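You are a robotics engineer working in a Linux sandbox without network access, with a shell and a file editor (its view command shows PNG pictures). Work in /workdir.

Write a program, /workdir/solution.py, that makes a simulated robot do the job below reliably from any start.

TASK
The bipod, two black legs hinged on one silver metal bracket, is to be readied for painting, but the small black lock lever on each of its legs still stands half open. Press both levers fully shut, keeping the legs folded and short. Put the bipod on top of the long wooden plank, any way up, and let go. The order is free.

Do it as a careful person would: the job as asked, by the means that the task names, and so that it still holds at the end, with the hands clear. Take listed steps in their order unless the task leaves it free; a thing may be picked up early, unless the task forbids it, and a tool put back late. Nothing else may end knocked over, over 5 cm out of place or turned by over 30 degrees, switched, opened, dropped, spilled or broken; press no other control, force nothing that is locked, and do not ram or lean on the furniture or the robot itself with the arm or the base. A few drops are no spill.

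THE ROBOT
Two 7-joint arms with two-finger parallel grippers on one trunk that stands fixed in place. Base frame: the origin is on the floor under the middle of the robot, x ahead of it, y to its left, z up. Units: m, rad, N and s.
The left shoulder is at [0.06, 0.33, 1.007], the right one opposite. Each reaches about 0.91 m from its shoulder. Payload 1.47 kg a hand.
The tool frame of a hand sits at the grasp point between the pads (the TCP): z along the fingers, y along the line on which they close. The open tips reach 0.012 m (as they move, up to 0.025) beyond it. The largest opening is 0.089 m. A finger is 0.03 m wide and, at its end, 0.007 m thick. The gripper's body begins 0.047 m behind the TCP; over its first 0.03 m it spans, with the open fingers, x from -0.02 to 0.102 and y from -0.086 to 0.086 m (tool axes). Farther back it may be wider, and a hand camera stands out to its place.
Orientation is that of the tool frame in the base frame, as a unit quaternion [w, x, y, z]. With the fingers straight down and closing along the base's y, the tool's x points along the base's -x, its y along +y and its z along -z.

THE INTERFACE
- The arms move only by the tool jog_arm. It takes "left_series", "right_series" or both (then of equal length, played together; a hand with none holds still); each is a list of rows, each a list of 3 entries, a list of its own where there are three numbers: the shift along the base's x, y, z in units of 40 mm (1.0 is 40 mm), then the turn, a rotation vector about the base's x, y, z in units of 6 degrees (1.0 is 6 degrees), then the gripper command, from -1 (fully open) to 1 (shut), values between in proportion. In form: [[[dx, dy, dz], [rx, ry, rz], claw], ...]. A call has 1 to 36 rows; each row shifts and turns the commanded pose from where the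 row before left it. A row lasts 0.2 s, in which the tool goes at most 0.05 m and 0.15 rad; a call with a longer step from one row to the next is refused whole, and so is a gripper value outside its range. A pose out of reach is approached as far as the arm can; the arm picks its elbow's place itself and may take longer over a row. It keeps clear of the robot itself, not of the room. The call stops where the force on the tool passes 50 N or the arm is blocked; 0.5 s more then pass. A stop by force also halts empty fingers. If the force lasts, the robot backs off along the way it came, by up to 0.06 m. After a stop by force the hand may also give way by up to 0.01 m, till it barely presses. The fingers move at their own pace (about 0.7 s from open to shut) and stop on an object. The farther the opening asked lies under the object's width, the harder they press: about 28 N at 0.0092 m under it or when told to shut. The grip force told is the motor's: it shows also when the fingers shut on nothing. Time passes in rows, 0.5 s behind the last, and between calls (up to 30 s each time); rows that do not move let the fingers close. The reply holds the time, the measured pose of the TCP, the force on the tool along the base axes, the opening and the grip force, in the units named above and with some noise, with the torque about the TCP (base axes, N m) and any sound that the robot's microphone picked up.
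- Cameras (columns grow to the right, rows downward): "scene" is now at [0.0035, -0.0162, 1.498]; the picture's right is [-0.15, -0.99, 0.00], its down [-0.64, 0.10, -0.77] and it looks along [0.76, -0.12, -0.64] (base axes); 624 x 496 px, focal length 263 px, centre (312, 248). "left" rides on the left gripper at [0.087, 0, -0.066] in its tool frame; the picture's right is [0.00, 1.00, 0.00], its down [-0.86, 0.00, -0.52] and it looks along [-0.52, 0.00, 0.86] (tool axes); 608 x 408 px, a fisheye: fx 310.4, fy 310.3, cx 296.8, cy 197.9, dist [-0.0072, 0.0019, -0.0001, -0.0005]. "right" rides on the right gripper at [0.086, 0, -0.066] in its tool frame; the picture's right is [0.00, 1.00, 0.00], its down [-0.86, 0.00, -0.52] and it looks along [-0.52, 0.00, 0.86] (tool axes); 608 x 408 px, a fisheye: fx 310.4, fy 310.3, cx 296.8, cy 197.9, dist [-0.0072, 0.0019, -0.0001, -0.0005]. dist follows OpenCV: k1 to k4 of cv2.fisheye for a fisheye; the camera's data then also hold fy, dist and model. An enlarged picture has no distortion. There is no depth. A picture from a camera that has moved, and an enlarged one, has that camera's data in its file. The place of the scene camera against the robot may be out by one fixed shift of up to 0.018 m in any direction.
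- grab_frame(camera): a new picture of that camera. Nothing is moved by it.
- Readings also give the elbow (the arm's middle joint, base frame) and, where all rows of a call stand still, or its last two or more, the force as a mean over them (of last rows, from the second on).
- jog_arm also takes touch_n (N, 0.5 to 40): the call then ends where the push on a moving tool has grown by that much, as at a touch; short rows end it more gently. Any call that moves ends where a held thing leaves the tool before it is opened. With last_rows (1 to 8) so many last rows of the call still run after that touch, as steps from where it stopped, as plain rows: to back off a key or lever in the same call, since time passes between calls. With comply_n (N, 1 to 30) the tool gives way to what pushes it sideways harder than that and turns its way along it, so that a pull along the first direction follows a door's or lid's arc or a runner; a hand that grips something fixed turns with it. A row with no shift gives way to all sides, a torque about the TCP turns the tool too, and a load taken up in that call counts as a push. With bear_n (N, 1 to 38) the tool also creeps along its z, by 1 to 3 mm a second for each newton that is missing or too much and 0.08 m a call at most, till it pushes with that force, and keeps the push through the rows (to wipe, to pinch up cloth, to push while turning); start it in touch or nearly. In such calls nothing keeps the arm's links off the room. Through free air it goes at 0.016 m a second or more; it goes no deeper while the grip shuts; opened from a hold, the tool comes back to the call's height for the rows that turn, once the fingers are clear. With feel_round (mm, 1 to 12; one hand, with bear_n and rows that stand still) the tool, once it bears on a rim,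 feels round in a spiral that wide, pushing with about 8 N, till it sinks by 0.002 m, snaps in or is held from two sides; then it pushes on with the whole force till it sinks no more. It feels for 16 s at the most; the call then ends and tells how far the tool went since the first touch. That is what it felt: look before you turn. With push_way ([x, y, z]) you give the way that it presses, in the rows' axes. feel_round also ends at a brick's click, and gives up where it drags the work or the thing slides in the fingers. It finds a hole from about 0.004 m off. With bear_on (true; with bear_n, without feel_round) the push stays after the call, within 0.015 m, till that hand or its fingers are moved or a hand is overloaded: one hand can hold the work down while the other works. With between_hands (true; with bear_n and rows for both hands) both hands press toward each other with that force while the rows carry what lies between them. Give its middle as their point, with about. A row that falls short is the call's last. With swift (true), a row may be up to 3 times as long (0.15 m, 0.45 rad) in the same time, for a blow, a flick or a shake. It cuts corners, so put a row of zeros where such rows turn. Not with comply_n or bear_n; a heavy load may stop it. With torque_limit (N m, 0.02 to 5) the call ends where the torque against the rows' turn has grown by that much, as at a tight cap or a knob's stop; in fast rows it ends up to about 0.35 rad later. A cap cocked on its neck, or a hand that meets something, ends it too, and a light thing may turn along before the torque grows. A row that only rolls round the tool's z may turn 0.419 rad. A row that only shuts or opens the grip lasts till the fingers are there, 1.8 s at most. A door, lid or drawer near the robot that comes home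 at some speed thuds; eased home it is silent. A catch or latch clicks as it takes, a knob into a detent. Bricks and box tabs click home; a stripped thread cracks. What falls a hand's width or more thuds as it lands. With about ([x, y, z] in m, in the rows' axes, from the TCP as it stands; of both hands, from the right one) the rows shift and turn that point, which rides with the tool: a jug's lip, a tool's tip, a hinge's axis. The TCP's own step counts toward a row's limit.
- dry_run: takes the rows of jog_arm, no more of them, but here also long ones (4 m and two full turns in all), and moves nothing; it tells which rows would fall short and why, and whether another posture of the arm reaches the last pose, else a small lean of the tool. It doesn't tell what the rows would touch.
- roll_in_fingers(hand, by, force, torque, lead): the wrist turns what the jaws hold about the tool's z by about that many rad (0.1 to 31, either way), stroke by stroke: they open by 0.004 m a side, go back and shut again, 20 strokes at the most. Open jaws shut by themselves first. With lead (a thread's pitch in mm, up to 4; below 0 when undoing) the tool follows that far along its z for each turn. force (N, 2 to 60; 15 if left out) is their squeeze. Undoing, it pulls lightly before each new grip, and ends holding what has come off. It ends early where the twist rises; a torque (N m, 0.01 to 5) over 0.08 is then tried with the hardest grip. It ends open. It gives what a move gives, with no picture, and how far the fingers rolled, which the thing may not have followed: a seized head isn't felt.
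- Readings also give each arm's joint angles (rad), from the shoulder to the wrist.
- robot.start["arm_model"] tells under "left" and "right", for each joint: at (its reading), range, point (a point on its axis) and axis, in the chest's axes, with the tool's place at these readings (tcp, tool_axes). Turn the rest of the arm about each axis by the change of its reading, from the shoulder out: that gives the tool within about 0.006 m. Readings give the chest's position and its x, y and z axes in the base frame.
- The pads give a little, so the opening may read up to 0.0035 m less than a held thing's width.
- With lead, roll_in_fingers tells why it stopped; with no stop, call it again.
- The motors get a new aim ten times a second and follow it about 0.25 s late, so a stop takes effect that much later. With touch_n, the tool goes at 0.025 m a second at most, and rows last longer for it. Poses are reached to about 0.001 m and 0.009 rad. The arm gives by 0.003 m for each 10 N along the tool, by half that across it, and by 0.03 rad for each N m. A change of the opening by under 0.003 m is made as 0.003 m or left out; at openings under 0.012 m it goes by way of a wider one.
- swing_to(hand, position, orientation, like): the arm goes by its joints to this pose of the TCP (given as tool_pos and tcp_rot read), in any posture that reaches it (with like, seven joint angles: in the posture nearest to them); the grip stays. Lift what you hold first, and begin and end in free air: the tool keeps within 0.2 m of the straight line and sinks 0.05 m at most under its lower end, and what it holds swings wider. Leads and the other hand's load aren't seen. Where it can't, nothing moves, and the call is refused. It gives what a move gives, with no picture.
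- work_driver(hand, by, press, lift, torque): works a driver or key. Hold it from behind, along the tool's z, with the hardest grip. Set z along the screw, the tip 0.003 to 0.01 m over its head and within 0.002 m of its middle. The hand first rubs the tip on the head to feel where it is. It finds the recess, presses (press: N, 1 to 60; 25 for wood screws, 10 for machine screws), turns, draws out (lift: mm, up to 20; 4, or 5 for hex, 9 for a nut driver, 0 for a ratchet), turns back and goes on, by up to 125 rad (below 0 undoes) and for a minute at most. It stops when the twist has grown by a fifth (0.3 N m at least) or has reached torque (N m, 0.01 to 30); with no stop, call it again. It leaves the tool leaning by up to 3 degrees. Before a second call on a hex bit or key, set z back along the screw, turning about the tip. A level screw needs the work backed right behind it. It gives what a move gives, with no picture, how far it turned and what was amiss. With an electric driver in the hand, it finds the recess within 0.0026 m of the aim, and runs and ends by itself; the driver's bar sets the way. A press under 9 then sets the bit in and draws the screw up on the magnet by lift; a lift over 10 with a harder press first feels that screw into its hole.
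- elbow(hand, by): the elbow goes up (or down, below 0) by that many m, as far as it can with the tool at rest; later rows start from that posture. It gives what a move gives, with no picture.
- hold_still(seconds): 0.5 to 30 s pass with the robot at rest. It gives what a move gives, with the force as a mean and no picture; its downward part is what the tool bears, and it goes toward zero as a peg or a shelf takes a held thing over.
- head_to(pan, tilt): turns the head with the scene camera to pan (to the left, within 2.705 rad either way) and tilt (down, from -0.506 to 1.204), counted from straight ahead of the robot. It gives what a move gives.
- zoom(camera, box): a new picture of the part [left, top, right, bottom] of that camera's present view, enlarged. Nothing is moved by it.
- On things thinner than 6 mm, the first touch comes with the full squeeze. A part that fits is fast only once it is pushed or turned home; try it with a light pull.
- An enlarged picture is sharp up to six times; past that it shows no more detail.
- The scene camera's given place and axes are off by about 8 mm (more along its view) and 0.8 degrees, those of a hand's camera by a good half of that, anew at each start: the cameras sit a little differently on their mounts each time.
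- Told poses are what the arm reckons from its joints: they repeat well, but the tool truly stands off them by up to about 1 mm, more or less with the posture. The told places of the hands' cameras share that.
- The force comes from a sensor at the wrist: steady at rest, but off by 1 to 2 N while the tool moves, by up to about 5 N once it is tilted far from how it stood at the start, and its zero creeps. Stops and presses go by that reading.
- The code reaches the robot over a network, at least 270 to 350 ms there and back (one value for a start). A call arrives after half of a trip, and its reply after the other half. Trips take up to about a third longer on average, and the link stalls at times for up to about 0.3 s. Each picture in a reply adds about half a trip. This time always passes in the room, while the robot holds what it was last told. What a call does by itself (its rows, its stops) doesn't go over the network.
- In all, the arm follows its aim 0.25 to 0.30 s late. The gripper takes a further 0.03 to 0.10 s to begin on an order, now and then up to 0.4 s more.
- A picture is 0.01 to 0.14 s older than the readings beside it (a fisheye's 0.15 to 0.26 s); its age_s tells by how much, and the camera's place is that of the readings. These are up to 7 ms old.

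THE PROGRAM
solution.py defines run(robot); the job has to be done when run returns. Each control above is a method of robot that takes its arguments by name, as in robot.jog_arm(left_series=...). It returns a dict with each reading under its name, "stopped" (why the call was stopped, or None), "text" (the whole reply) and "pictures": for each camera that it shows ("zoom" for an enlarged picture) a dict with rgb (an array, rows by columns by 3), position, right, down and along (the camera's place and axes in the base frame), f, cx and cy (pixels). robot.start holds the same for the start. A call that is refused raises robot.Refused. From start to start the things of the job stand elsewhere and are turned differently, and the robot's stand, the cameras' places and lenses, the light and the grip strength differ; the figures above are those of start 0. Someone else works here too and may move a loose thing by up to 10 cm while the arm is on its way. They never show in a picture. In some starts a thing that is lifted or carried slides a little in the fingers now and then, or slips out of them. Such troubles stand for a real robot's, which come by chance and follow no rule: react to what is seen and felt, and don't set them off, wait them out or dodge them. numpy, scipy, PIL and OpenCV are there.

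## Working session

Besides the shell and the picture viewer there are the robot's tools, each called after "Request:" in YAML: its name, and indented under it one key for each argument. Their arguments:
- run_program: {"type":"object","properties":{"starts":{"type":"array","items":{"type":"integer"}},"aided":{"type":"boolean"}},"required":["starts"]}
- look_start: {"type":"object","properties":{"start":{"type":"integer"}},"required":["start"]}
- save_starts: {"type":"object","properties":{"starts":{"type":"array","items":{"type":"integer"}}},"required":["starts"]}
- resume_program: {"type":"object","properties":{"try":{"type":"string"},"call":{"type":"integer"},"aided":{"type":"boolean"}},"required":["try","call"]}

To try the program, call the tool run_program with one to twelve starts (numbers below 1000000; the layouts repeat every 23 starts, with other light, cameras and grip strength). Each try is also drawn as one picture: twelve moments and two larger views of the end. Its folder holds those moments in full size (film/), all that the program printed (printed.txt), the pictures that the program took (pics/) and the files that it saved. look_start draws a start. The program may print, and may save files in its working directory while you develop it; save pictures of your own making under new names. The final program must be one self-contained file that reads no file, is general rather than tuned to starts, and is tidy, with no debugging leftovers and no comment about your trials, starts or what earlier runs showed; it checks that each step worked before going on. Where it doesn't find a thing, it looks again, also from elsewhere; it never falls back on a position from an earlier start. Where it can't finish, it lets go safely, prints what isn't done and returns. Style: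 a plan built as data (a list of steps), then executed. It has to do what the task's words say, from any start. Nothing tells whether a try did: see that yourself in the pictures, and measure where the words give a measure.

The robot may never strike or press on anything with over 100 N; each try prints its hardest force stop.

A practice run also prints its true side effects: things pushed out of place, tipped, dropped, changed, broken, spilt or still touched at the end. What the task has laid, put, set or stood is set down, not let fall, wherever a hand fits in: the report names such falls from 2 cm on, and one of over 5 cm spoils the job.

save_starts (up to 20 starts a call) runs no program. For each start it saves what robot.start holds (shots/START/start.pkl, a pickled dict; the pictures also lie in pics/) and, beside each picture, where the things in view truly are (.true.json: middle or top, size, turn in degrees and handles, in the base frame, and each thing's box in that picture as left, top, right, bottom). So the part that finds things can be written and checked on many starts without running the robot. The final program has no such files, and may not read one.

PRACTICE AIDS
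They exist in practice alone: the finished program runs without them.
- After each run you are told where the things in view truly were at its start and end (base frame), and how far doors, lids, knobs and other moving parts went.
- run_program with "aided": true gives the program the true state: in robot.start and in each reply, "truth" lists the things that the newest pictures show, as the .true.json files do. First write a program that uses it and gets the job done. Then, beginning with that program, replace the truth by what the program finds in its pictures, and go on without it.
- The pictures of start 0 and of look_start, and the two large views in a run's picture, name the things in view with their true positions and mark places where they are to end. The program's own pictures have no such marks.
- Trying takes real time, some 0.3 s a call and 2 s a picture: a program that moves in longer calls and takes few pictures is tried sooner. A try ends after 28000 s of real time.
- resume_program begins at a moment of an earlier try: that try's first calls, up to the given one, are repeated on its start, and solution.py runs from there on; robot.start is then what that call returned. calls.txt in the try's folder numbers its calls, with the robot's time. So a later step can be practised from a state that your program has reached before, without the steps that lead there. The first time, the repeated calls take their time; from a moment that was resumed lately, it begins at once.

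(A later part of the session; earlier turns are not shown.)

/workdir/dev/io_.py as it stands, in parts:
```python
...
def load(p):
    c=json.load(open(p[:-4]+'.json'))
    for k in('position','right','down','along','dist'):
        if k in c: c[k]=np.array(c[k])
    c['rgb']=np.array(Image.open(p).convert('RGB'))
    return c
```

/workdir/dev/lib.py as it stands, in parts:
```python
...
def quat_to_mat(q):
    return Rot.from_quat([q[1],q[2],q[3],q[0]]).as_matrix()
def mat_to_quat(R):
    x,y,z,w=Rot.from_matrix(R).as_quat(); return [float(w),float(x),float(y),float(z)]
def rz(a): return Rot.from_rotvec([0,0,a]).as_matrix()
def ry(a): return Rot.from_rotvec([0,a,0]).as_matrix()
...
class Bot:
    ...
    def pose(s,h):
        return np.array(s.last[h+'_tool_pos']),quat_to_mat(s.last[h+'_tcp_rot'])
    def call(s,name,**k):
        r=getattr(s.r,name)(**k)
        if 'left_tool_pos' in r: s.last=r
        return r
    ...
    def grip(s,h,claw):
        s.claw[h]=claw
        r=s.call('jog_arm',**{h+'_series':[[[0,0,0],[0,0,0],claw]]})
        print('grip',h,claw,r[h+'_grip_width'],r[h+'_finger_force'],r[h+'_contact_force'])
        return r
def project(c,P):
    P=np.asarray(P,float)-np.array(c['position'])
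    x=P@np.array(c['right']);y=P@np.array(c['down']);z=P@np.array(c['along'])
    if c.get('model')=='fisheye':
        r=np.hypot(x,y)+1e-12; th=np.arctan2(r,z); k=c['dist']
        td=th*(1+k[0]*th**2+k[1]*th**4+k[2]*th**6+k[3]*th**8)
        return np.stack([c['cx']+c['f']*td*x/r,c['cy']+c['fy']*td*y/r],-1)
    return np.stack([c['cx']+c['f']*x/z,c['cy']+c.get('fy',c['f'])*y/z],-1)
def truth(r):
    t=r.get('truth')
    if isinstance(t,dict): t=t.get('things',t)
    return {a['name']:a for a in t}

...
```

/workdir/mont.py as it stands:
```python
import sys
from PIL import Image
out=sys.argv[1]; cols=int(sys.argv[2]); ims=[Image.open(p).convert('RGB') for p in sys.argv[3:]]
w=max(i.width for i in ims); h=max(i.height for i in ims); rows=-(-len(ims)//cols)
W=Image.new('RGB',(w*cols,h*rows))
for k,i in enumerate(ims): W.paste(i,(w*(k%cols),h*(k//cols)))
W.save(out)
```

View /workdir/pics/a.png

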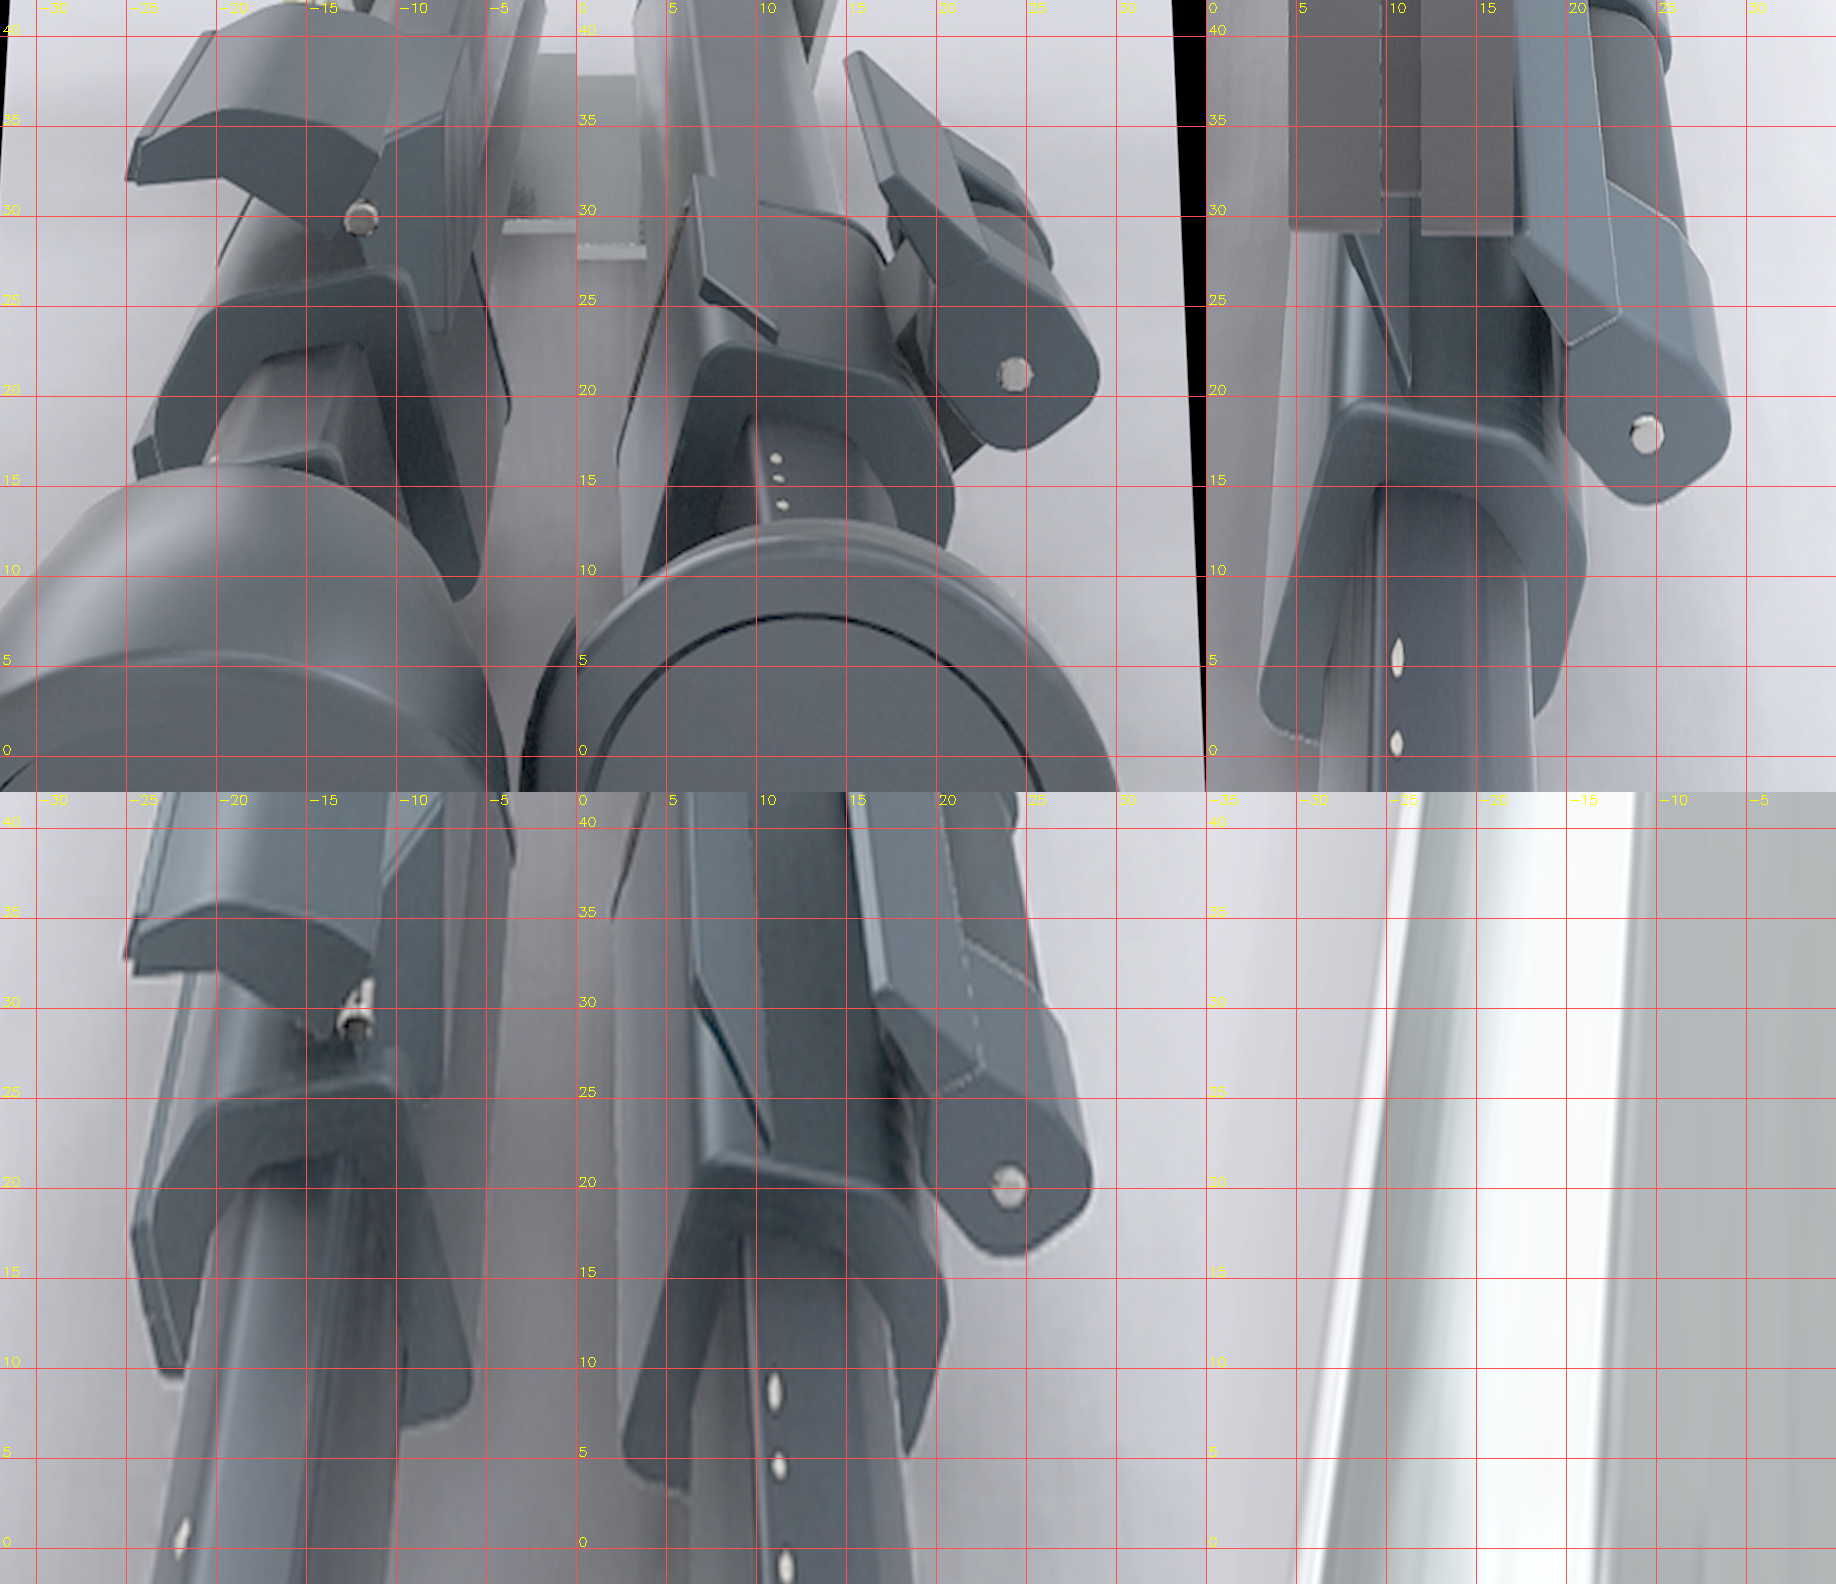

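```bash
cd /workdir; cat > dev/fing.py <<'E'
import sys; sys.path.insert(0,'/workdir/dev')
from lib import *; from io_ import *
np.set_printoptions(precision=1,suppress=True,linewidth=150)
tiles=[]
for n in range(12):
    s=pickle.load(open(f'shots/{n}/start.pkl','rb'))
    row=[]
    for h in('left','right'):
        c=s['pictures'][h]; p=np.array(s[h+'_tool_pos']); R=quat_to_mat(s[h+'_tcp_rot'])
        print(n,h,R.T@(c['position']-p)*1000,R.T@c['along']*100,R.T@c['right']*100,c['f'],c['cx'],c['cy'],c['rgb'].shape,s[h+'_grip_width'])
        for sg in(-1,1):
            # picture laid on the finger's near side face
            Y,Z=np.meshgrid(sg*48+np.arange(-100,100)/8,np.arange(20*8,-10*8,-1)/8)
            P=p+np.stack([np.full_like(Y,15),Y,Z],-1)@R.T/1000
            u=project(c,P).astype(np.float32)
            im=cv2.remap(c['rgb'],u[...,0],u[...,1],cv2.INTER_CUBIC).copy()
            cv2.line(im,(100,0),(100,999),(255,0,0));cv2.line(im,(0,64),(999,64),(255,0,0))
            row.append(im)
    tiles.append(np.hstack(row))
Image.fromarray(np.vstack([np.hstack(tiles[i:i+2]) for i in range(0,12,2)])).save('pics/a.png')
E
python3 dev/fing.py
```

```text
0 left [ 85.9   0.3 -65.8] [-51.7   0.2  85.6] [  0.  100.   -0.2] 310.4 296.8 197.9 (408, 608, 3) 0.0888
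0 right [ 86.5  -0.4 -66.1] [-51.8   0.1  85.6] [  0.1 100.   -0.1] 310.4 296.8 197.9 (408, 608, 3) 0.0888
1 left [ 86.2   0.7 -65.5] [-51.8  -0.2  85.6] [  0.2 100.    0.3] 310.4 296.8 197.9 (408, 608, 3) 0.0888
1 right [ 87.4  -0.4 -65.4] [-51.7   0.   85.6] [  0.3 100.    0.1] 310.4 296.8 197.9 (408, 608, 3) 0.0888
2 left [ 86.    0.5 -65.8] [-51.6  -0.1  85.7] [  0.  100.    0.1] 310.4 296.8 197.9 (408, 608, 3) 0.0888
2 right [ 86.4  -0.4 -66.2] [-51.6   0.   85.6] [  0. 100.  -0.] 310.4 296.8 197.9 (408, 608, 3) 0.0888
3 left [ 85.9  -0.7 -65.3] [-51.7  -0.1  85.6] [  0.1 100.    0.1] 310.4 296.8 197.9 (408, 608, 3) 0.0889
3 right [ 86.8  -0.2 -66.1] [-51.5   0.1  85.7] [  0.1 100.   -0.1] 310.4 296.8 197.9 (408, 608, 3) 0.0889
4 left [ 86.2   0.4 -65.4] [-51.6   0.   85.6] [ -0. 100.  -0.] 310.4 296.8 197.9 (408, 608, 3) 0.0889
4 right [ 86.8  -0.3 -66.2] [-51.7   0.   85.6] [  0.1 100.    0. ] 310.4 296.8 197.9 (408, 608, 3) 0.0889
5 left [ 87.2  -0.6 -65.5] [-51.6   0.1  85.7] [ -0.  100.   -0.1] 310.4 296.8 197.9 (408, 608, 3) 0.0888
5 right [ 86.    0.4 -66.2] [-51.6  -0.   85.6] [ -0.2 100.   -0.1] 310.4 296.8 197.9 (408, 608, 3) 0.0888
6 left [ 86.8   0.  -65.5] [-51.6  -0.1  85.7] [ -0.  100.    0.1] 310.4 296.8 197.9 (408, 608, 3) 0.0888
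6 right [ 86.2   0.4 -66.6] [-51.6  -0.2  85.6] [ -0.2 100.    0.1] 310.4 296.8 197.9 (408, 608, 3) 0.0888
7 left [ 85.9  -0.2 -65.5] [-51.7  -0.1  85.6] [ -0.1 100.    0.1] 310.4 296.8 197.9 (408, 608, 3) 0.0887
7 right [ 87.   -0.2 -66.5] [-51.7  -0.1  85.6] [ -0.2 100.    0. ] 310.4 296.8 197.9 (408, 608, 3) 0.0887
8 left [ 86.2  -0.2 -65.3] [-51.8   0.   85.6] [ -0. 100.  -0.] 310.4 296.8 197.9 (408, 608, 3) 0.0889
8 right [ 86.7   0.3 -66.5] [-51.7  -0.   85.6] [ -0. 100.   0.] 310.4 296.8 197.9 (408, 608, 3) 0.0889
9 left [ 86.6  -0.7 -65.3] [-51.8  -0.   85.6] [ -0. 100.   0.] 310.4 296.8 197.9 (408, 608, 3) 0.0889
9 right [ 86.9   0.5 -66.4] [-51.6  -0.   85.6] [  0. 100.   0.] 310.4 296.8 197.9 (408, 608, 3) 0.0889
10 left [ 86.1   0.7 -65.6] [-51.8   0.   85.5] [ -0.  100.   -0.1] 310.4 296.8 197.9 (408, 608, 3) 0.0888
10 right [ 86.6  -0.5 -66.3] [-51.8  -0.   85.5] [  0. 100.   0.] 310.4 296.8 197.9 (408, 608, 3) 0.0888
11 left [ 86.3  -0.6 -65.7] [-51.7   0.1  85.6] [  0.  100.   -0.1] 310.4 296.8 197.9 (408, 608, 3) 0.0887
11 right [ 86.6   0.2 -66. ] [-51.7   0.1  85.6] [  0.1 100.   -0.1] 310.4 296.8 197.9 (408, 608, 3) 0.0887
```

View /workdir/pics/a.png

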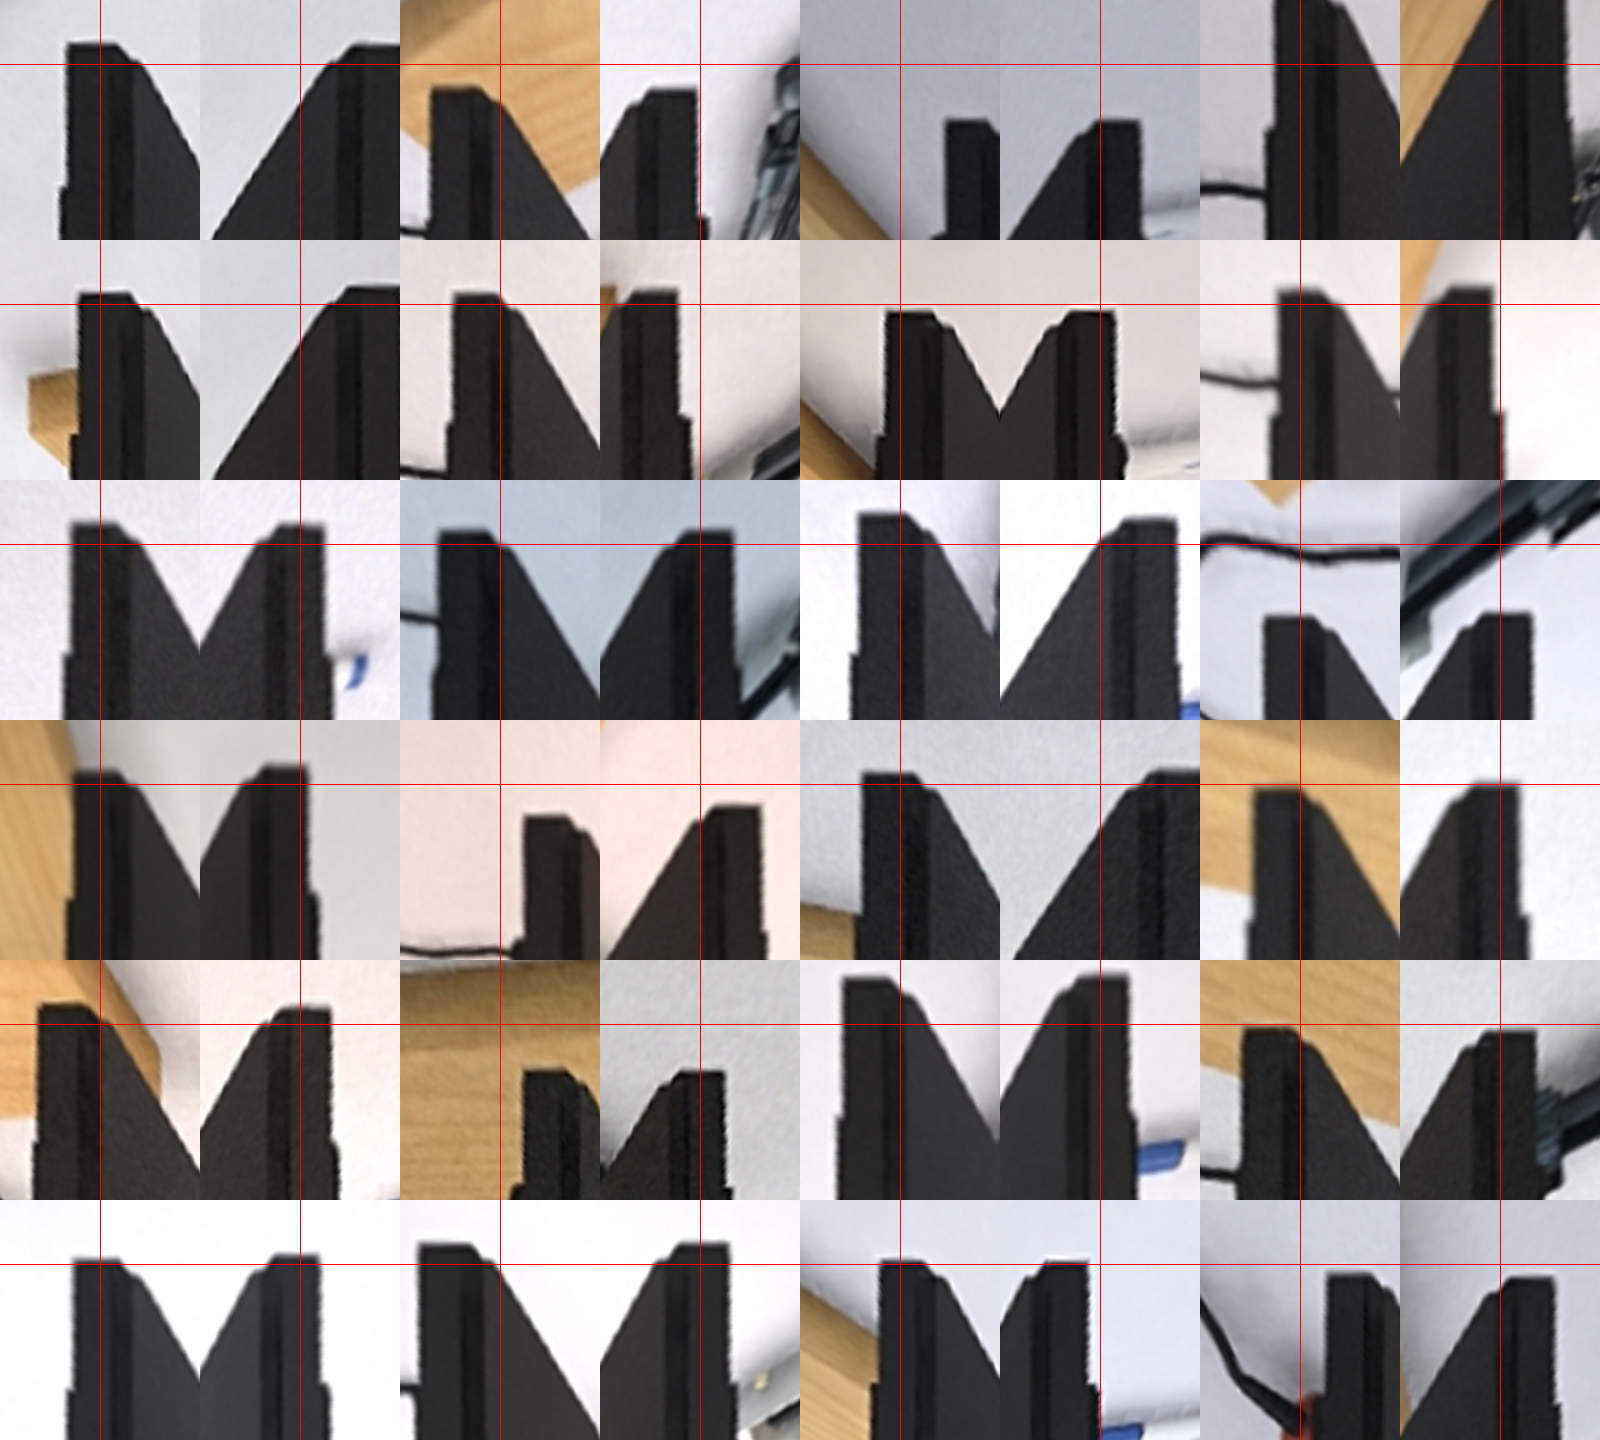

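```bash
cd /workdir; cat >> dev/lib.py <<'E'

def tool(yaw,pitch=0.): return rz(yaw)@ry(-pitch)@np.diag([1.,-1,-1])
def wrap(a): return (a+np.pi)%(2*np.pi)-np.pi
def go(b,h,p,yaw,pitch=0.,claw=None,step=0.04,turn=0.12,**k):
    p0,R0=b.pose(h); y0=np.arctan2(R0[0,1],-R0[1,1]); t0=np.arctan2(R0[2,0],-R0[2,2])
    d=np.array(p)-p0
    n=int(max(1,np.ceil(np.linalg.norm(d)/step),np.ceil(np.hypot(yaw-y0,pitch-t0)/turn)))
    if claw is not None: b.claw[h]=claw
    rows=[];R=R0
    for i in range(1,n+1):
        R1=tool(y0+(yaw-y0)*i/n,t0+(pitch-t0)*i/n)
        rows.append([(d/n/0.04).tolist(),(np.degrees(Rot.from_matrix(R1@R.T).as_rotvec())/6).tolist(),b.claw[h]]);R=R1
    for i in range(0,len(rows),36):
        r=b.call('jog_arm',**{h+'_series':rows[i:i+36]},**k)
        if r['stopped']: break
    p1,R1=b.pose(h)
    print('go',h,np.round(p,4),'err',np.round((p1-p)*1000,1),'rot %.3f'%np.linalg.norm(Rot.from_matrix(R@R1.T).as_rotvec()),'F',r[h+'_contact_force'],r[h+'_moment'],'w',r[h+'_grip_width'],r['stopped'],r[h+'_joint angles'],[l for l in r['text'].split('\n') if 'hear' in l or 'reach' in l])
    return r
def park(b,h):
    s=1 if h=='left' else -1
    yaw=s*0.3
    r=b.call('swing_to',hand=h,position=[0.42,s*0.45,1.08],orientation=mat_to_quat(tool(yaw,0.)),like=[-0.3,-0.3,0,1.9,0,1.5,0])
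    print('park',h,r['time'],r[h+'_joint angles'],r[h+'_tool_pos'],r['stopped'])
CAM=np.array([0.0865,0,-0.066])
E
cat > dev/e4.py <<'E'
def run(robot):
    b=Bot(robot)
    T=truth(robot.start)
    c=np.array(T['bipod']['centre']); yaw=np.radians(T['bipod']['yaw'])
    B=rz(yaw); o=np.array([c[0],c[1],0.8])
    L=lambda x,y,z:o+B@np.array([x,y,z])
    h='left'
    park(b,'right'); park(b,'left')
    b.call('head_to',pan=0.0,tilt=0.75)
    robot.grab_frame(camera='scene')
    z=robot.zoom(camera='scene',box=[120,130,500,380]); print({k:v for k,v in z['pictures']['zoom'].items() if k!='rgb'})
    def over(t,height,yaw=0.,pitch=0.54):
        go(b,h,np.array([t[0],t[1],0.8+height])-tool(yaw,pitch)@CAM,yaw,pitch)
    def snap(box=(137,20,457,340)):
        z=robot.zoom(camera=h,box=list(box)); T=truth(z)
        print('  snap',b.last[h+'_tool_pos'],b.last[h+'_tcp_rot'],b.last[h+'_grip_width'],[(k,T[k].get('now',T[k].get('yaw')),T[k].get('tilt'),T[k]['centre']) for k in T if 'lever' in k or 'bipod' in k or 'inner' in k])
        return T
    over([0.64,0.2],0.42); robot.grab_frame(camera=h)
    over([0.62,0.42],0.2); robot.grab_frame(camera=h); snap((120,60,480,400))
    b.grip(h,1); robot.grab_frame(camera=h); snap((120,60,480,400))
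    b.grip(h,-1)
    over(L(-0.07,0,0)-[0.025,0,0],0.21); snap()
    def views():
        for (x,y,z) in ((-0.105,0,0.085),(-0.105,0.04,0.085),(-0.105,-0.04,0.085)):
            go(b,h,L(x,y,z),yaw); snap()
    views()
    b.grip(h,1)
    for (x,y) in ((-0.104,0.017),(-0.108,-0.0255)):
        go(b,h,L(x,y,0.045+0.025),yaw)
        go(b,h,L(x,y,0.0255+0.025),yaw,step=0.0015,touch_n=4)
        go(b,h,L(x,y,0.06+0.025),yaw)
    b.grip(h,-1)
    views()
    for a,p in ((0,0.54),(-1.57,0.0),(-1.57,0.54),(1.57,0),(-0.8,0.2),(0.8,0.2)):
        R=tool(yaw+a,p); go(b,h,L(-0.075,0,0.02)-R@(CAM+0.2*np.array([-0.517,0,0.856])),yaw+a,p); T=snap()
    c=np.array(T['bipod']['centre']); yaw=np.radians(T['bipod']['yaw']); B=rz(yaw); o=np.array([c[0],c[1],0.8])
    go(b,h,L(-0.06,0,0.08),yaw,claw=-0.5)
    go(b,h,L(-0.06,0,0.029),yaw,step=0.01); snap()
    r=b.grip(h,1); snap()
    print(b.call('hold_still',seconds=1)[h+'_contact_force'])
    go(b,h,L(-0.06,0,0.029+0.047),yaw,step=0.01); snap(); robot.grab_frame(camera=h)
    r=b.call('hold_still',seconds=1); print(r[h+'_contact_force'],r[h+'_moment'])
    r=b.grip(h,-1); print(r['text'])
    go(b,h,L(-0.06,0,0.12),yaw); snap()
E
cat dev/lib.py dev/e4.py > solution.py
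```

```text
(no output)
```

Request:
run_program:
  starts: [11]
  aided: true

```text
start 11: the program ran to its end; ended at 102 s after 61 calls; force stops 0; side effects: none; picture: runs/005_start11/film.png
truly, at the start (base frame, m): left leg lock lever middle [0.641, 0.262, 0.825], turned to 45.0 degrees (shut 0.0, open 80.0); right leg lock lever middle [0.665, 0.229, 0.833], turned to 45.0 degrees (shut 0.0, open 80.0); bipod middle [0.734, 0.314, 0.82], turned 42.0 degrees; length of timber middle [0.744, 0.049, 0.819], turned -144.0 degrees; left swivel foot middle [0.614, 0.223, 0.813], turned to -7.7 degrees (shut -32.0, open 32.0); right swivel foot middle [0.63, 0.199, 0.815], turned to 26.5 degrees (shut -32.0, open 32.0); left inner leg tube middle [0.67, 0.273, 0.814], slid to -0.0 (shut 0.0, open 0.085); left bipod leg middle [0.676, 0.279, 0.814], turned to -0.1 degrees (shut 0.0, open 90.0); right inner leg tube middle [0.684, 0.251, 0.816], slid to -0.0 (shut 0.0, open 0.085); right bipod leg middle [0.69, 0.257, 0.817], turned to -0.1 degrees (shut 0.0, open 90.0); spare rubber foot middle [0.75, 0.435, 0.808], turned -90.0 degrees; spare rubber foot middle [0.735, 0.475, 0.808], turned -50.0 degrees
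truly, at the end (base frame, m): left leg lock lever middle [0.652, 0.257, 0.823], turned to -0.0 degrees (shut 0.0, open 80.0); right leg lock lever middle [0.676, 0.227, 0.828], turned to -0.0 degrees (shut 0.0, open 80.0); bipod middle [0.74, 0.316, 0.82], turned 45.0 degrees; length of timber middle [0.744, 0.049, 0.819], turned -144.0 degrees; right bipod leg middle [0.7, 0.257, 0.817], turned to -0.7 degrees (shut 0.0, open 90.0); left bipod leg middle [0.685, 0.277, 0.814], turned to -0.7 degrees (shut 0.0, open 90.0); right inner leg tube middle [0.694, 0.25, 0.816], slid to 0.0 (shut 0.0, open 0.085); left inner leg tube middle [0.679, 0.271, 0.814], slid to -0.0 (shut 0.0, open 0.085); gold screw point middle [0.745, 0.311, 0.817], slid to -0.0 (shut 0.0, open 0.007); silver screw point middle [0.744, 0.319, 0.819], slid to 0.0063 (shut 0.0, open 0.007); silver pivot screw middle [0.734, 0.328, 0.815], turned to 1620.0 degrees (shut 0.0, open 1720.0); left ball joint middle [0.629, 0.222, 0.812], turned to 3.7 degrees (shut -30.0, open 30.0); right ball joint middle [0.645, 0.199, 0.817], turned to 11.3 degrees (shut -30.0, open 30.0); left swivel foot middle [0.626, 0.219, 0.813], turned to -11.2 degrees (shut -32.0, open 32.0); right swivel foot middle [0.643, 0.196, 0.815], turned to 23.5 degrees (shut -32.0, open 32.0); spare rubber foot middle [0.75, 0.435, 0.808], turned -90.0 degrees
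truly, parts that move: left leg lock lever turns from 0 (shut) to 80 (open) degrees: 45 at the start, -0 to 45 on the way, -0 at the end; right leg lock lever turns from 0 (shut) to 80 (open) degrees: 45 at the start, -0 to 45 on the way, -0 at the end; left swivel foot turns from -32 (shut) to 32 (open) degrees: -7.7 at the start, -11.2 to -7.7 on the way, -11.2 at the end; right swivel foot turns from -32 (shut) to 32 (open) degrees: 26.5 at the start, 21.2 to 26.5 on the way, 23.5 at the end; left inner leg tube slides from 0 (shut) to 85 (open) mm: -0 at the start, -0 to -0 on the way, -0 at the end; left bipod leg turns from 0 (shut) to 90 (open) degrees: -0.1 at the start, -3 to -0.1 on the way, -0.7 at the end; right inner leg tube slides from 0 (shut) to 85 (open) mm: -0 at the start, -0 to -0 on the way, 0 at the end; right bipod leg turns from 0 (shut) to 90 (open) degrees: -0.1 at the start, -3 to -0.1 on the way, -0.7 at the end
734, 0.315, 0.821]), ('right bipod leg', -3.0, None, [0.69, 0.259, 0.817]), ('left bipod leg', -2.8, None, [0.677, 0.28, 0.815]), ('left inner leg tube', -0.0, None, [0.671, 0.274, 0.814]), ('right inner leg tube', 0.0, None, [0.683, 0.253, 0.817])]
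[0.2, 0.0, 2.6]
go left [0.6894 0.2749 0.876 ] err [-1.1  0.4 -1. ] rot 0.003 F [0.1, 0.0, -1.7] [0.01, 0.0, -0.01] w 0.0368 None [0.119, 0.634, -0.042, 1.419, 0.028, 1.089, 0.801] []
  snap [0.6883, 0.2753, 0.875] [0.0, 0.934, 0.357, 0.0] 0.0368 [('left leg lock lever', -0.0, None, [0.642, 0.261, 0.869]), ('right leg lock lever', -0.0, None, [0.663, 0.231, 0.874]), ('bipod', 42.0, 2, [0.733, 0.315, 0.867]), ('right bipod leg', -3.0, None, [0.689, 0.26, 0.863]), ('left bipod leg', -2.9, None, [0.676, 0.28, 0.861]), ('left inner leg tube', 0.0, None, [0.67, 0.274, 0.86]), ('right inner leg tube', 0.0, None, [0.682, 0.253, 0.863])]
[0.1, -0.1, -1.6] [0.02, -0.01, -0.02]
grip left -1 0.0887 0.1 [0.2, -0.2, -0.3]
time: 100.0
left_tool_pos: [0.6886, 0.2752, 0.8754]
left_tcp_rot: [0.0, 0.934, 0.357, 0.001]
left_contact_force: [0.2, -0.2, -0.3]
left_mean force: [0.17, -0.14, -0.7]
left_moment: [0.03, 0.01, -0.02]
left_grip_width: 0.0887
left_finger_force: 0.1
left_joint angles: [0.119, 0.634, -0.042, 1.419, 0.028, 1.089, 0.801]
left_elbow: [0.2739, 0.307, 1.2121]
right_tool_pos: [0.4202, -0.4499, 1.0798]
right_tcp_rot: [0.001, 0.989, -0.149, 0.0]
right_contact_force: [0.1, 0.2, -0.2]
right_mean force: [0.2, 0.14, -0.21]
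right_moment: [-0.03, 0.0, 0.02]
right_grip_width: 0.0887
right_finger_force: 0.1
right_joint angles: [-0.316, -0.335, -0.003, 2.054, -0.003, 1.422, -0.021]
right_elbow: [0.0152, -0.316, 1.301]
left joints allow a turn about the tool's z of: [4.189, -2.443]
chest position: [0.0001, 0.0001, 1.0072]
chest axes: [[1.0, 0.0, 0.0], [0.0, 1.0, 0.0], [0.0, 0.0, 1.0]]
head pan, tilt: [0.0, 0.752]
go left [0.6894 0.2749 0.92  ] err [-0.1 -0.1  0. ] rot 0.006 F [0.1, -0.6, -0.1] [0.08, 0.0, -0.01] w 0.0887 None [0.12, 0.6, -0.045, 1.342, 0.028, 1.203, 0.812] []
  snap [0.6893, 0.2748, 0.92] [-0.001, 0.933, 0.361, -0.001] 0.0887 [('left leg lock lever', -0.0, None, [0.652, 0.257, 0.823]), ('right leg lock lever', -0.0, None, [0.676, 0.227, 0.828]), ('bipod', 45.0, 0, [0.74, 0.316, 0.82]), ('right bipod leg', -0.7, None, [0.7, 0.257, 0.817]), ('left bipod leg', -0.7, None, [0.685, 0.277, 0.814]), ('right inner leg tube', 0.0, None, [0.694, 0.25, 0.816]), ('left inner leg tube', -0.0, None, [0.679, 0.271, 0.814])]
```

```bash
cd /workdir; cut -c1-330 runs/005_start11/printed.txt | head -75; ls runs/005_start11/pics/*.png | xargs -n1 basename | tr '\n' ' '; Z=($(ls runs/005_start11/pics/*zoom.png)); python3 mont.py pics/a.png 3 ${Z[@]:0:1} $(ls runs/005_start11/pics/*left.png | sed -n 2p) ${Z[@]:1:3} ${Z[@]: -2:1};  python3 mont.py pics/b.png 3 ${Z[@]:4:6}
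```

```text
park right 3.6 [-0.318, -0.337, -0.003, 2.056, -0.003, 1.422, -0.021] [0.4198, -0.4499, 1.0799] None
park left 7.8 [-0.319, -0.337, 0.0, 2.058, -0.003, 1.419, -0.016] [0.4201, 0.4497, 1.0801] None
{'position': array([0.0016, 0.    , 1.4923]), 'right': array([-3.e-04, -1.e+00,  0.e+00]), 'down': array([-6.832e-01,  2.000e-04, -7.302e-01]), 'along': array([ 7.302e-01, -2.000e-04, -6.832e-01]), 'f': 409.9, 'cx': 315.3, 'cy': 236.5, 'age_s': 0.044}
go left [0.5997 0.2    1.1189] err [0.6 0.1 0.1] rot 0.010 F [0.7, -0.5, 0.0] [0.05, 0.07, 0.04] w 0.0887 None [-0.112, -0.133, 0.365, 1.944, -0.11, 0.803, 0.316] []
go left [0.5797 0.42   0.8989] err [-0.7  0.7 -0.1] rot 0.004 F [-0.1, -0.3, -0.3] [0.03, -0.05, 0.03] w 0.0887 None [-0.187, 0.049, 0.045, 2.419, 0.457, 0.152, -0.574] []
  snap [0.579, 0.4207, 0.8988] [-0.002, 0.964, 0.001, 0.267] 0.0887 [('left leg lock lever', 45.0, None, [0.641, 0.262, 0.825]), ('right leg lock lever', 45.0, None, [0.665, 0.229, 0.833]), ('bipod', 42.0, 0, [0.734, 0.314, 0.82]), ('left bipod leg', -0.1, None, [0.676, 0.279, 0.814]), ('left inner leg tube', -0.0, None, [0.67, 
grip left 1 0.0 12.7 [-0.2, -0.2, -0.2]
  snap [0.5792, 0.4207, 0.8991] [-0.002, 0.964, 0.001, 0.267] 0.0 [('left leg lock lever', 45.0, None, [0.641, 0.262, 0.825]), ('right leg lock lever', 45.0, None, [0.665, 0.229, 0.833]), ('bipod', 42.0, 0, [0.734, 0.314, 0.82]), ('left bipod leg', -0.1, None, [0.676, 0.279, 0.814]), ('left inner leg tube', -0.0, None, [0.67, 0.
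grip left -1 0.0887 0.1 [-0.1, -0.3, -0.2]
go left [0.6167 0.2672 0.9089] err [1.1 0.9 0.2] rot 0.003 F [-0.1, -0.4, 0.1] [0.05, -0.02, 0.04] w 0.0887 None [0.126, 0.122, -0.028, 2.302, -0.267, 0.187, 0.349] []
  snap [0.6178, 0.2681, 0.9091] [-0.001, 0.964, 0.0, 0.266] 0.0887 [('left leg lock lever', 45.0, None, [0.641, 0.262, 0.825]), ('right leg lock lever', 45.0, None, [0.665, 0.229, 0.833]), ('bipod', 42.0, 0, [0.734, 0.314, 0.82]), ('left inner leg tube', -0.0, None, [0.67, 0.273, 0.814]), ('left bipod leg', -0.1, None, [0.676, 0
go left [0.656  0.2437 0.885 ] err [-0.2 -0.5  0.9] rot 0.006 F [-0.1, -0.6, 0.6] [0.06, -0.04, 0.0] w 0.0887 None [0.171, 0.517, -0.035, 1.576, 0.024, 1.049, 0.857] []
  snap [0.6558, 0.2432, 0.8859] [0.001, 0.934, 0.356, -0.001] 0.0887 [('left leg lock lever', 45.0, None, [0.641, 0.262, 0.825]), ('right leg lock lever', 45.0, None, [0.665, 0.229, 0.833]), ('bipod', 42.0, 0, [0.734, 0.314, 0.82]), ('right inner leg tube', -0.0, None, [0.684, 0.251, 0.816]), ('right bipod leg', -0.1, None, [0.6
go left [0.6292 0.2735 0.885 ] err [-0.4 -0.9 -0.6] rot 0.009 F [0.1, -0.3, -0.2] [0.05, 0.0, 0.0] w 0.0887 None [0.143, 0.414, -0.049, 1.74, 0.024, 0.983, 0.822] []
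  snap [0.6288, 0.2726, 0.8844] [0.002, 0.933, 0.361, 0.003] 0.0887 [('left leg lock lever', 45.0, None, [0.641, 0.262, 0.825]), ('right leg lock lever', 45.0, None, [0.665, 0.229, 0.833]), ('bipod', 42.0, 0, [0.734, 0.314, 0.82]), ('left inner leg tube', -0.0, None, [0.67, 0.273, 0.814]), ('left bipod leg', -0.1, None, [0.676, 
go left [0.6827 0.214  0.885 ] err [0.6 0.7 0. ] rot 0.009 F [0.0, 0.3, 0.1] [-0.03, -0.02, -0.01] w 0.0887 None [0.206, 0.641, -0.03, 1.377, 0.014, 1.131, 0.908] []
  snap [0.6833, 0.2147, 0.885] [-0.004, 0.934, 0.358, -0.002] 0.0887 [('left leg lock lever', 45.0, None, [0.641, 0.262, 0.825]), ('right leg lock lever', 45.0, None, [0.665, 0.229, 0.833]), ('bipod', 42.0, 0, [0.734, 0.314, 0.82]), ('right inner leg tube', -0.0, None, [0.684, 0.251, 0.816]), ('right bipod leg', -0.1, None, [0.6
grip left 1 0.0 17.5 [-0.4, -0.2, 0.1]
go left [0.6453 0.257  0.87  ] err [-0.  -0.7  0.5] rot 0.005 F [-0.1, -0.8, -0.2] [0.1, -0.01, -0.01] w 0.0 None [0.157, 0.496, -0.04, 1.656, 0.026, 0.995, 0.84] []
go left [0.6453 0.257  0.8505] err [0.7 0.6 0.9] rot 0.003 F [-0.5, -0.2, 1.3] [0.01, -0.03, 0.0] w 0.0 None [0.157, 0.517, -0.04, 1.681, 0.026, 0.941, 0.838] ['heard: click']
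go left [0.6453 0.257  0.885 ] err [-1.7  1.  -2.3] rot 0.005 F [0.2, -0.4, -1.1] [0.06, 0.03, -0.01] w 0.0 None [0.162, 0.473, -0.045, 1.653, 0.017, 1.018, 0.846] []
go left [0.6708 0.2228 0.87  ] err [ 0.9 -0.3  2. ] rot 0.004 F [0.1, -0.6, -0.4] [0.08, 0.0, 0.0] w 0.0 None [0.201, 0.6, -0.031, 1.484, 0.017, 1.059, 0.899] []
go left [0.6708 0.2228 0.8505] err [ 0.3 -0.9  2.9] rot 0.006 F [0.4, -0.5, 0.8] [0.01, -0.02, 0.0] w 0.0 stopped in row 15 (left hand): the force on the tool changed by as much as was asked; the commanded pose now lies on the row's line, as far along as the tool got [0.195, 0.618, -0.028, 1.51, 0.026, 1.014, 0.892] ['heard: cli
go left [0.6708 0.2228 0.885 ] err [-0.7 -0.2  0.7] rot 0.003 F [-0.5, 0.0, 0.7] [-0.01, -0.08, -0.01] w 0.0 None [0.201, 0.578, -0.033, 1.478, 0.017, 1.084, 0.897] []
grip left -1 0.0887 0.1 [0.3, -0.2, 0.2]
go left [0.656  0.2437 0.885 ] err [-0.3  0.2 -0.1] rot 0.003 F [-0.1, 0.0, 0.0] [0.02, -0.02, 0.0] w 0.0887 None [0.178, 0.517, -0.04, 1.578, 0.019, 1.047, 0.866] []
  snap [0.6557, 0.2439, 0.8849] [-0.001, 0.934, 0.358, 0.001] 0.0887 [('left leg lock lever', -0.0, None, [0.642, 0.262, 0.823]), ('right leg lock lever', -0.0, None, [0.665, 0.229, 0.828]), ('bipod', 42.0, 0, [0.734, 0.315, 0.82]), ('right inner leg tube', -0.0, None, [0.684, 0.252, 0.816]), ('right bipod leg', -0.1, None, [0.6
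go left [0.6292 0.2735 0.885 ] err [-0.1  0.   0.6] rot 0.011 F [0.1, -0.4, 0.0] [0.05, 0.01, -0.01] w 0.0887 None [0.141, 0.417, -0.051, 1.728, 0.031, 0.997, 0.817] []
  snap [0.6291, 0.2735, 0.8856] [0.003, 0.932, 0.362, -0.002] 0.0887 [('left leg lock lever', -0.0, None, [0.642, 0.262, 0.823]), ('right leg lock lever', -0.0, None, [0.665, 0.229, 0.828]), ('bipod', 42.0, 0, [0.734, 0.315, 0.82]), ('left inner leg tube', -0.0, None, [0.67, 0.274, 0.814]), ('left bipod leg', -0.1, None, [0.676,
go left [0.6827 0.214  0.885 ] err [-0.  -1.1 -1.3] rot 0.005 F [-0.2, -0.3, 0.0] [0.04, -0.04, -0.01] w 0.0887 None [0.209, 0.637, -0.031, 1.389, 0.017, 1.119, 0.908] []
  snap [0.6827, 0.2129, 0.8837] [-0.002, 0.934, 0.358, -0.001] 0.0887 [('left leg lock lever', -0.0, None, [0.642, 0.262, 0.823]), ('right leg lock lever', -0.0, None, [0.665, 0.229, 0.828]), ('bipod', 42.0, 0, [0.734, 0.315, 0.82]), ('right inner leg tube', -0.0, None, [0.684, 0.252, 0.816]), ('right bipod leg', -0.1, None, [0.
go left [0.6488 0.2373 0.9189] err [0.2 1.8 0.6] rot 0.008 F [-0.3, -0.1, -0.3] [0.03, -0.1, -0.01] w 0.0887 None [0.517, 0.302, -0.271, 1.934, -0.599, 0.693, 1.426] []
  snap [0.649, 0.2391, 0.9195] [-0.093, 0.9, 0.344, 0.252] 0.0887 [('left leg lock lever', -0.0, None, [0.642, 0.262, 0.823]), ('right leg lock lever', -0.0, None, [0.665, 0.229, 0.828]), ('bipod', 42.0, 0, [0.734, 0.315, 0.82]), ('right inner leg tube', -0.0, None, [0.684, 0.252, 0.816]), ('right bipod leg', -0.1, None, [0.691,
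go left [0.6896 0.2513 0.9252] err [-0.1  0.  -0.5] rot 0.005 F [0.0, -0.3, 0.2] [0.05, -0.02, -0.01] w 0.0887 None [0.016, 0.611, 0.157, 1.319, -0.099, 1.216, -0.656] []
  snap [0.6895, 0.2513, 0.9247] [-0.002, 0.914, -0.406, 0.001] 0.0887 [('left leg lock lever', -0.0, None, [0.642, 0.262, 0.823]), ('right leg lock lever', -0.0, None, [0.665, 0.229, 0.828]), ('bipod', 42.0, 0, [0.734, 0.315, 0.82]), ('right bipod leg', -0.1, None, [0.691, 0.258, 0.817]), ('right inner leg tube', -0.0, None, [0.
go left [0.6517 0.2932 0.9189] err [-0.8  0.9  0.4] rot 0.006 F [0.3, -0.2, -0.2] [0.03, 0.03, 0.01] w 0.0887 None [-0.389, 0.276, 0.379, 1.997, 0.562, 0.6, -1.306] []
  snap [0.6509, 0.2941, 0.9193] [0.107, 0.88, -0.394, 0.245] 0.0887 [('left leg lock lever', -0.0, None, [0.642, 0.262, 0.823]), ('right leg lock lever', -0.0, None, [0.665, 0.229, 0.828]), ('bipod', 42.0, 0, [0.734, 0.315, 0.82]), ('left bipod leg', -0.1, None, [0.676, 0.28, 0.814]), ('left inner leg tube', -0.0, None, [0.67, 0
go left [0.667  0.2764 0.9252] err [ 0.6 -1.7 -0.4] rot 0.007 F [0.2, -0.7, -0.1] [0.1, 0.02, -0.01] w 0.0887 None [0.33, 0.525, -0.314, 1.475, 0.173, 1.162, 2.293] []
  snap [0.6676, 0.2747, 0.9248] [0.003, 0.406, 0.914, 0.0] 0.0887 [('left leg lock lever', -0.0, None, [0.642, 0.262, 0.823]), ('right leg lock lever', -0.0, None, [0.665, 0.229, 0.828]), ('bipod', 42.0, 0, [0.734, 0.315, 0.82]), ('left bipod leg', -0.1, None, [0.676, 0.28, 0.814]), ('left inner leg tube', -0.0, None, [0.67, 0.2
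go left [0.6739 0.2641 0.9265] err [-0.2 -0.   0.4] rot 0.007 F [0.2, -0.6, 0.1] [0.08, 0.02, 0.01] w 0.0887 None [0.058, 0.384, 0.063, 1.716, -0.051, 0.84, 0.075] []
  snap [0.6737, 0.2641, 0.9269] [0.001, 0.994, -0.033, 0.102] 0.0887 [('left leg lock lever', -0.0, None, [0.642, 0.262, 0.823]), ('right leg lock lever', -0.0, None, [0.665, 0.229, 0.828]), ('bipod', 42.0, 0, [0.734, 0.315, 0.82]), ('right bipod leg', -0.1, None, [0.691, 0.258, 0.817]), ('right inner leg tube', -0.0, None, [0.6
go left [0.6781 0.2595 0.9265] err [-0.6  1.1  0.9] rot 0.008 F [0.3, -0.1, 0.2] [0.0, 0.01, -0.01] w 0.0887 None [0.358, 0.579, -0.244, 1.381, -0.07, 1.21, 1.707] []
  snap [0.6775, 0.2606, 0.9274] [-0.066, 0.718, 0.689, 0.074] 0.0887 [('left leg lock lever', -0.0, None, [0.642, 0.262, 0.823]), ('right leg lock lever', -0.0, None, [0.665, 0.229, 0.828]), ('bipod', 42.0, 0, [0.734, 0.315, 0.82]), ('right bipod leg', -0.1, None, [0.691, 0.258, 0.817]), ('right inner leg tube', -0.0, None, [0.6
go left [0.6894 0.2749 0.88  ] err [ 0.7 -0.8 -0.8] rot 0.004 F [-0.2, -0.5, 0.1] [0.08, -0.04, -0.01] w 0.0667 None [0.119, 0.639, -0.04, 1.4, 0.028, 1.108, 0.81] []
go left [0.6894 0.2749 0.829 ] err [-0.4  0.2 -0.6] rot 0.003 F [0.2, -0.8, 0.5] [0.12, 0.03, 0.0] w 0.0667 None [0.117, 0.691, -0.04, 1.463, 0.03, 0.991, 0.799] []
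  snap [0.689, 0.2751, 0.8284] [0.0, 0.934, 0.357, -0.001] 0.0667 [('left leg lock lever', -0.0, None, [0.642, 0.262, 0.823]), ('right leg lock lever', -0.0, None, [0.665, 0.229, 0.828]), ('bipod', 42.0, 0, [0.734, 0.315, 0.82]), ('left bipod leg', -0.1, None, [0.676, 0.28, 0.814]), ('right bipod leg', -0.1, None, [0.691, 0.258,
grip left 1 0.0368 21.4 [-0.5, 0.0, 2.6]
  snap [0.6895, 0.2751, 0.8295] [-0.001, 0.934, 0.357, 0.0] 0.0368 [('left leg lock lever', -0.0, None, [0.643, 0.261, 0.823]), ('right leg lock lever', -0.0, None, [0.664, 0.231, 0.828]), ('bipod', 42.0, 2, [0.734, 0.315, 0.821]), ('right bipod leg', -3.0, None, [0.69, 0.259, 0.817]), ('left bipod leg', -2.8, None, [0.677, 0.28
[0.2, 0.0, 2.6]
go left [0.6894 0.2749 0.876 ] err [-1.1  0.4 -1. ] rot 0.003 F [0.1, 0.0, -1.7] [0.01, 0.0, -0.01] w 0.0368 None [0.119, 0.634, -0.042, 1.419, 0.028, 1.089, 0.801] []
  snap [0.6883, 0.2753, 0.875] [0.0, 0.934, 0.357, 0.0] 0.0368 [('left leg lock lever', -0.0, None, [0.642, 0.261, 0.869]), ('right leg lock lever', -0.0, None, [0.663, 0.231, 0.874]), ('bipod', 42.0, 2, [0.733, 0.315, 0.867]), ('right bipod leg', -3.0, None, [0.689, 0.26, 0.863]), ('left bipod leg', -2.9, None, [0.676, 0.28, 0.
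[0.1, -0.1, -1.6] [0.02, -0.01, -0.02]
grip left -1 0.0887 0.1 [0.2, -0.2, -0.3]
time: 100.0
left_tool_pos: [0.6886, 0.2752, 0.8754]
left_tcp_rot: [0.0, 0.934, 0.357, 0.001]
left_contact_force: [0.2, -0.2, -0.3]
left_mean force: [0.17, -0.14, -0.7]
left_moment: [0.03, 0.01, -0.02]
left_grip_width: 0.0887
left_finger_force: 0.1
left_joint angles: [0.119, 0.634, -0.042, 1.419, 0.028, 1.089, 0.801]
left_elbow: [0.2739, 0.307, 1.2121]
right_tool_pos: [0.4202, -0.4499, 1.0798]
right_tcp_rot: [0.001, 0.989, -0.149, 0.0]
right_contact_force: [0.1, 0.2, -0.2]
right_mean force: [0.2, 0.14, -0.21]
right_moment: [-0.03, 0.0, 0.02]
right_grip_width: 0.0887
right_finger_force: 0.1
right_joint angles: [-0.316, -0.335, -0.003, 2.054, -0.003, 1.422, -0.021]
right_elbow: [0.0152, -0.316, 1.301]
left joints allow a turn about the tool's z of: [4.189, -2.443]
chest position: [0.0001, 0.0001, 1.0072]
chest axes: [[1.0, 0.0, 0.0], [0.0, 1.0, 0.0], [0.0, 0.0, 1.0]]
000_left.png 000_right.png 000_scene.png 005_scene.png 006_zoom.png 008_left.png 011_left.png 012_zoom.png 014_left.png 015_zoom.png 019_zoom.png 022_zoom.png 024_zoom.png 026_zoom.png 039_zoom.png 042_zoom.png 044_zoom.png 046_zoom.png 049_zoom.png 052_zoom.png 055_zoom.png 058_zoom.png 060_zoom.png 064_zoom.png 066_zoom.png 070_zoom.png 071_left.png 076_zoom.png 
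```

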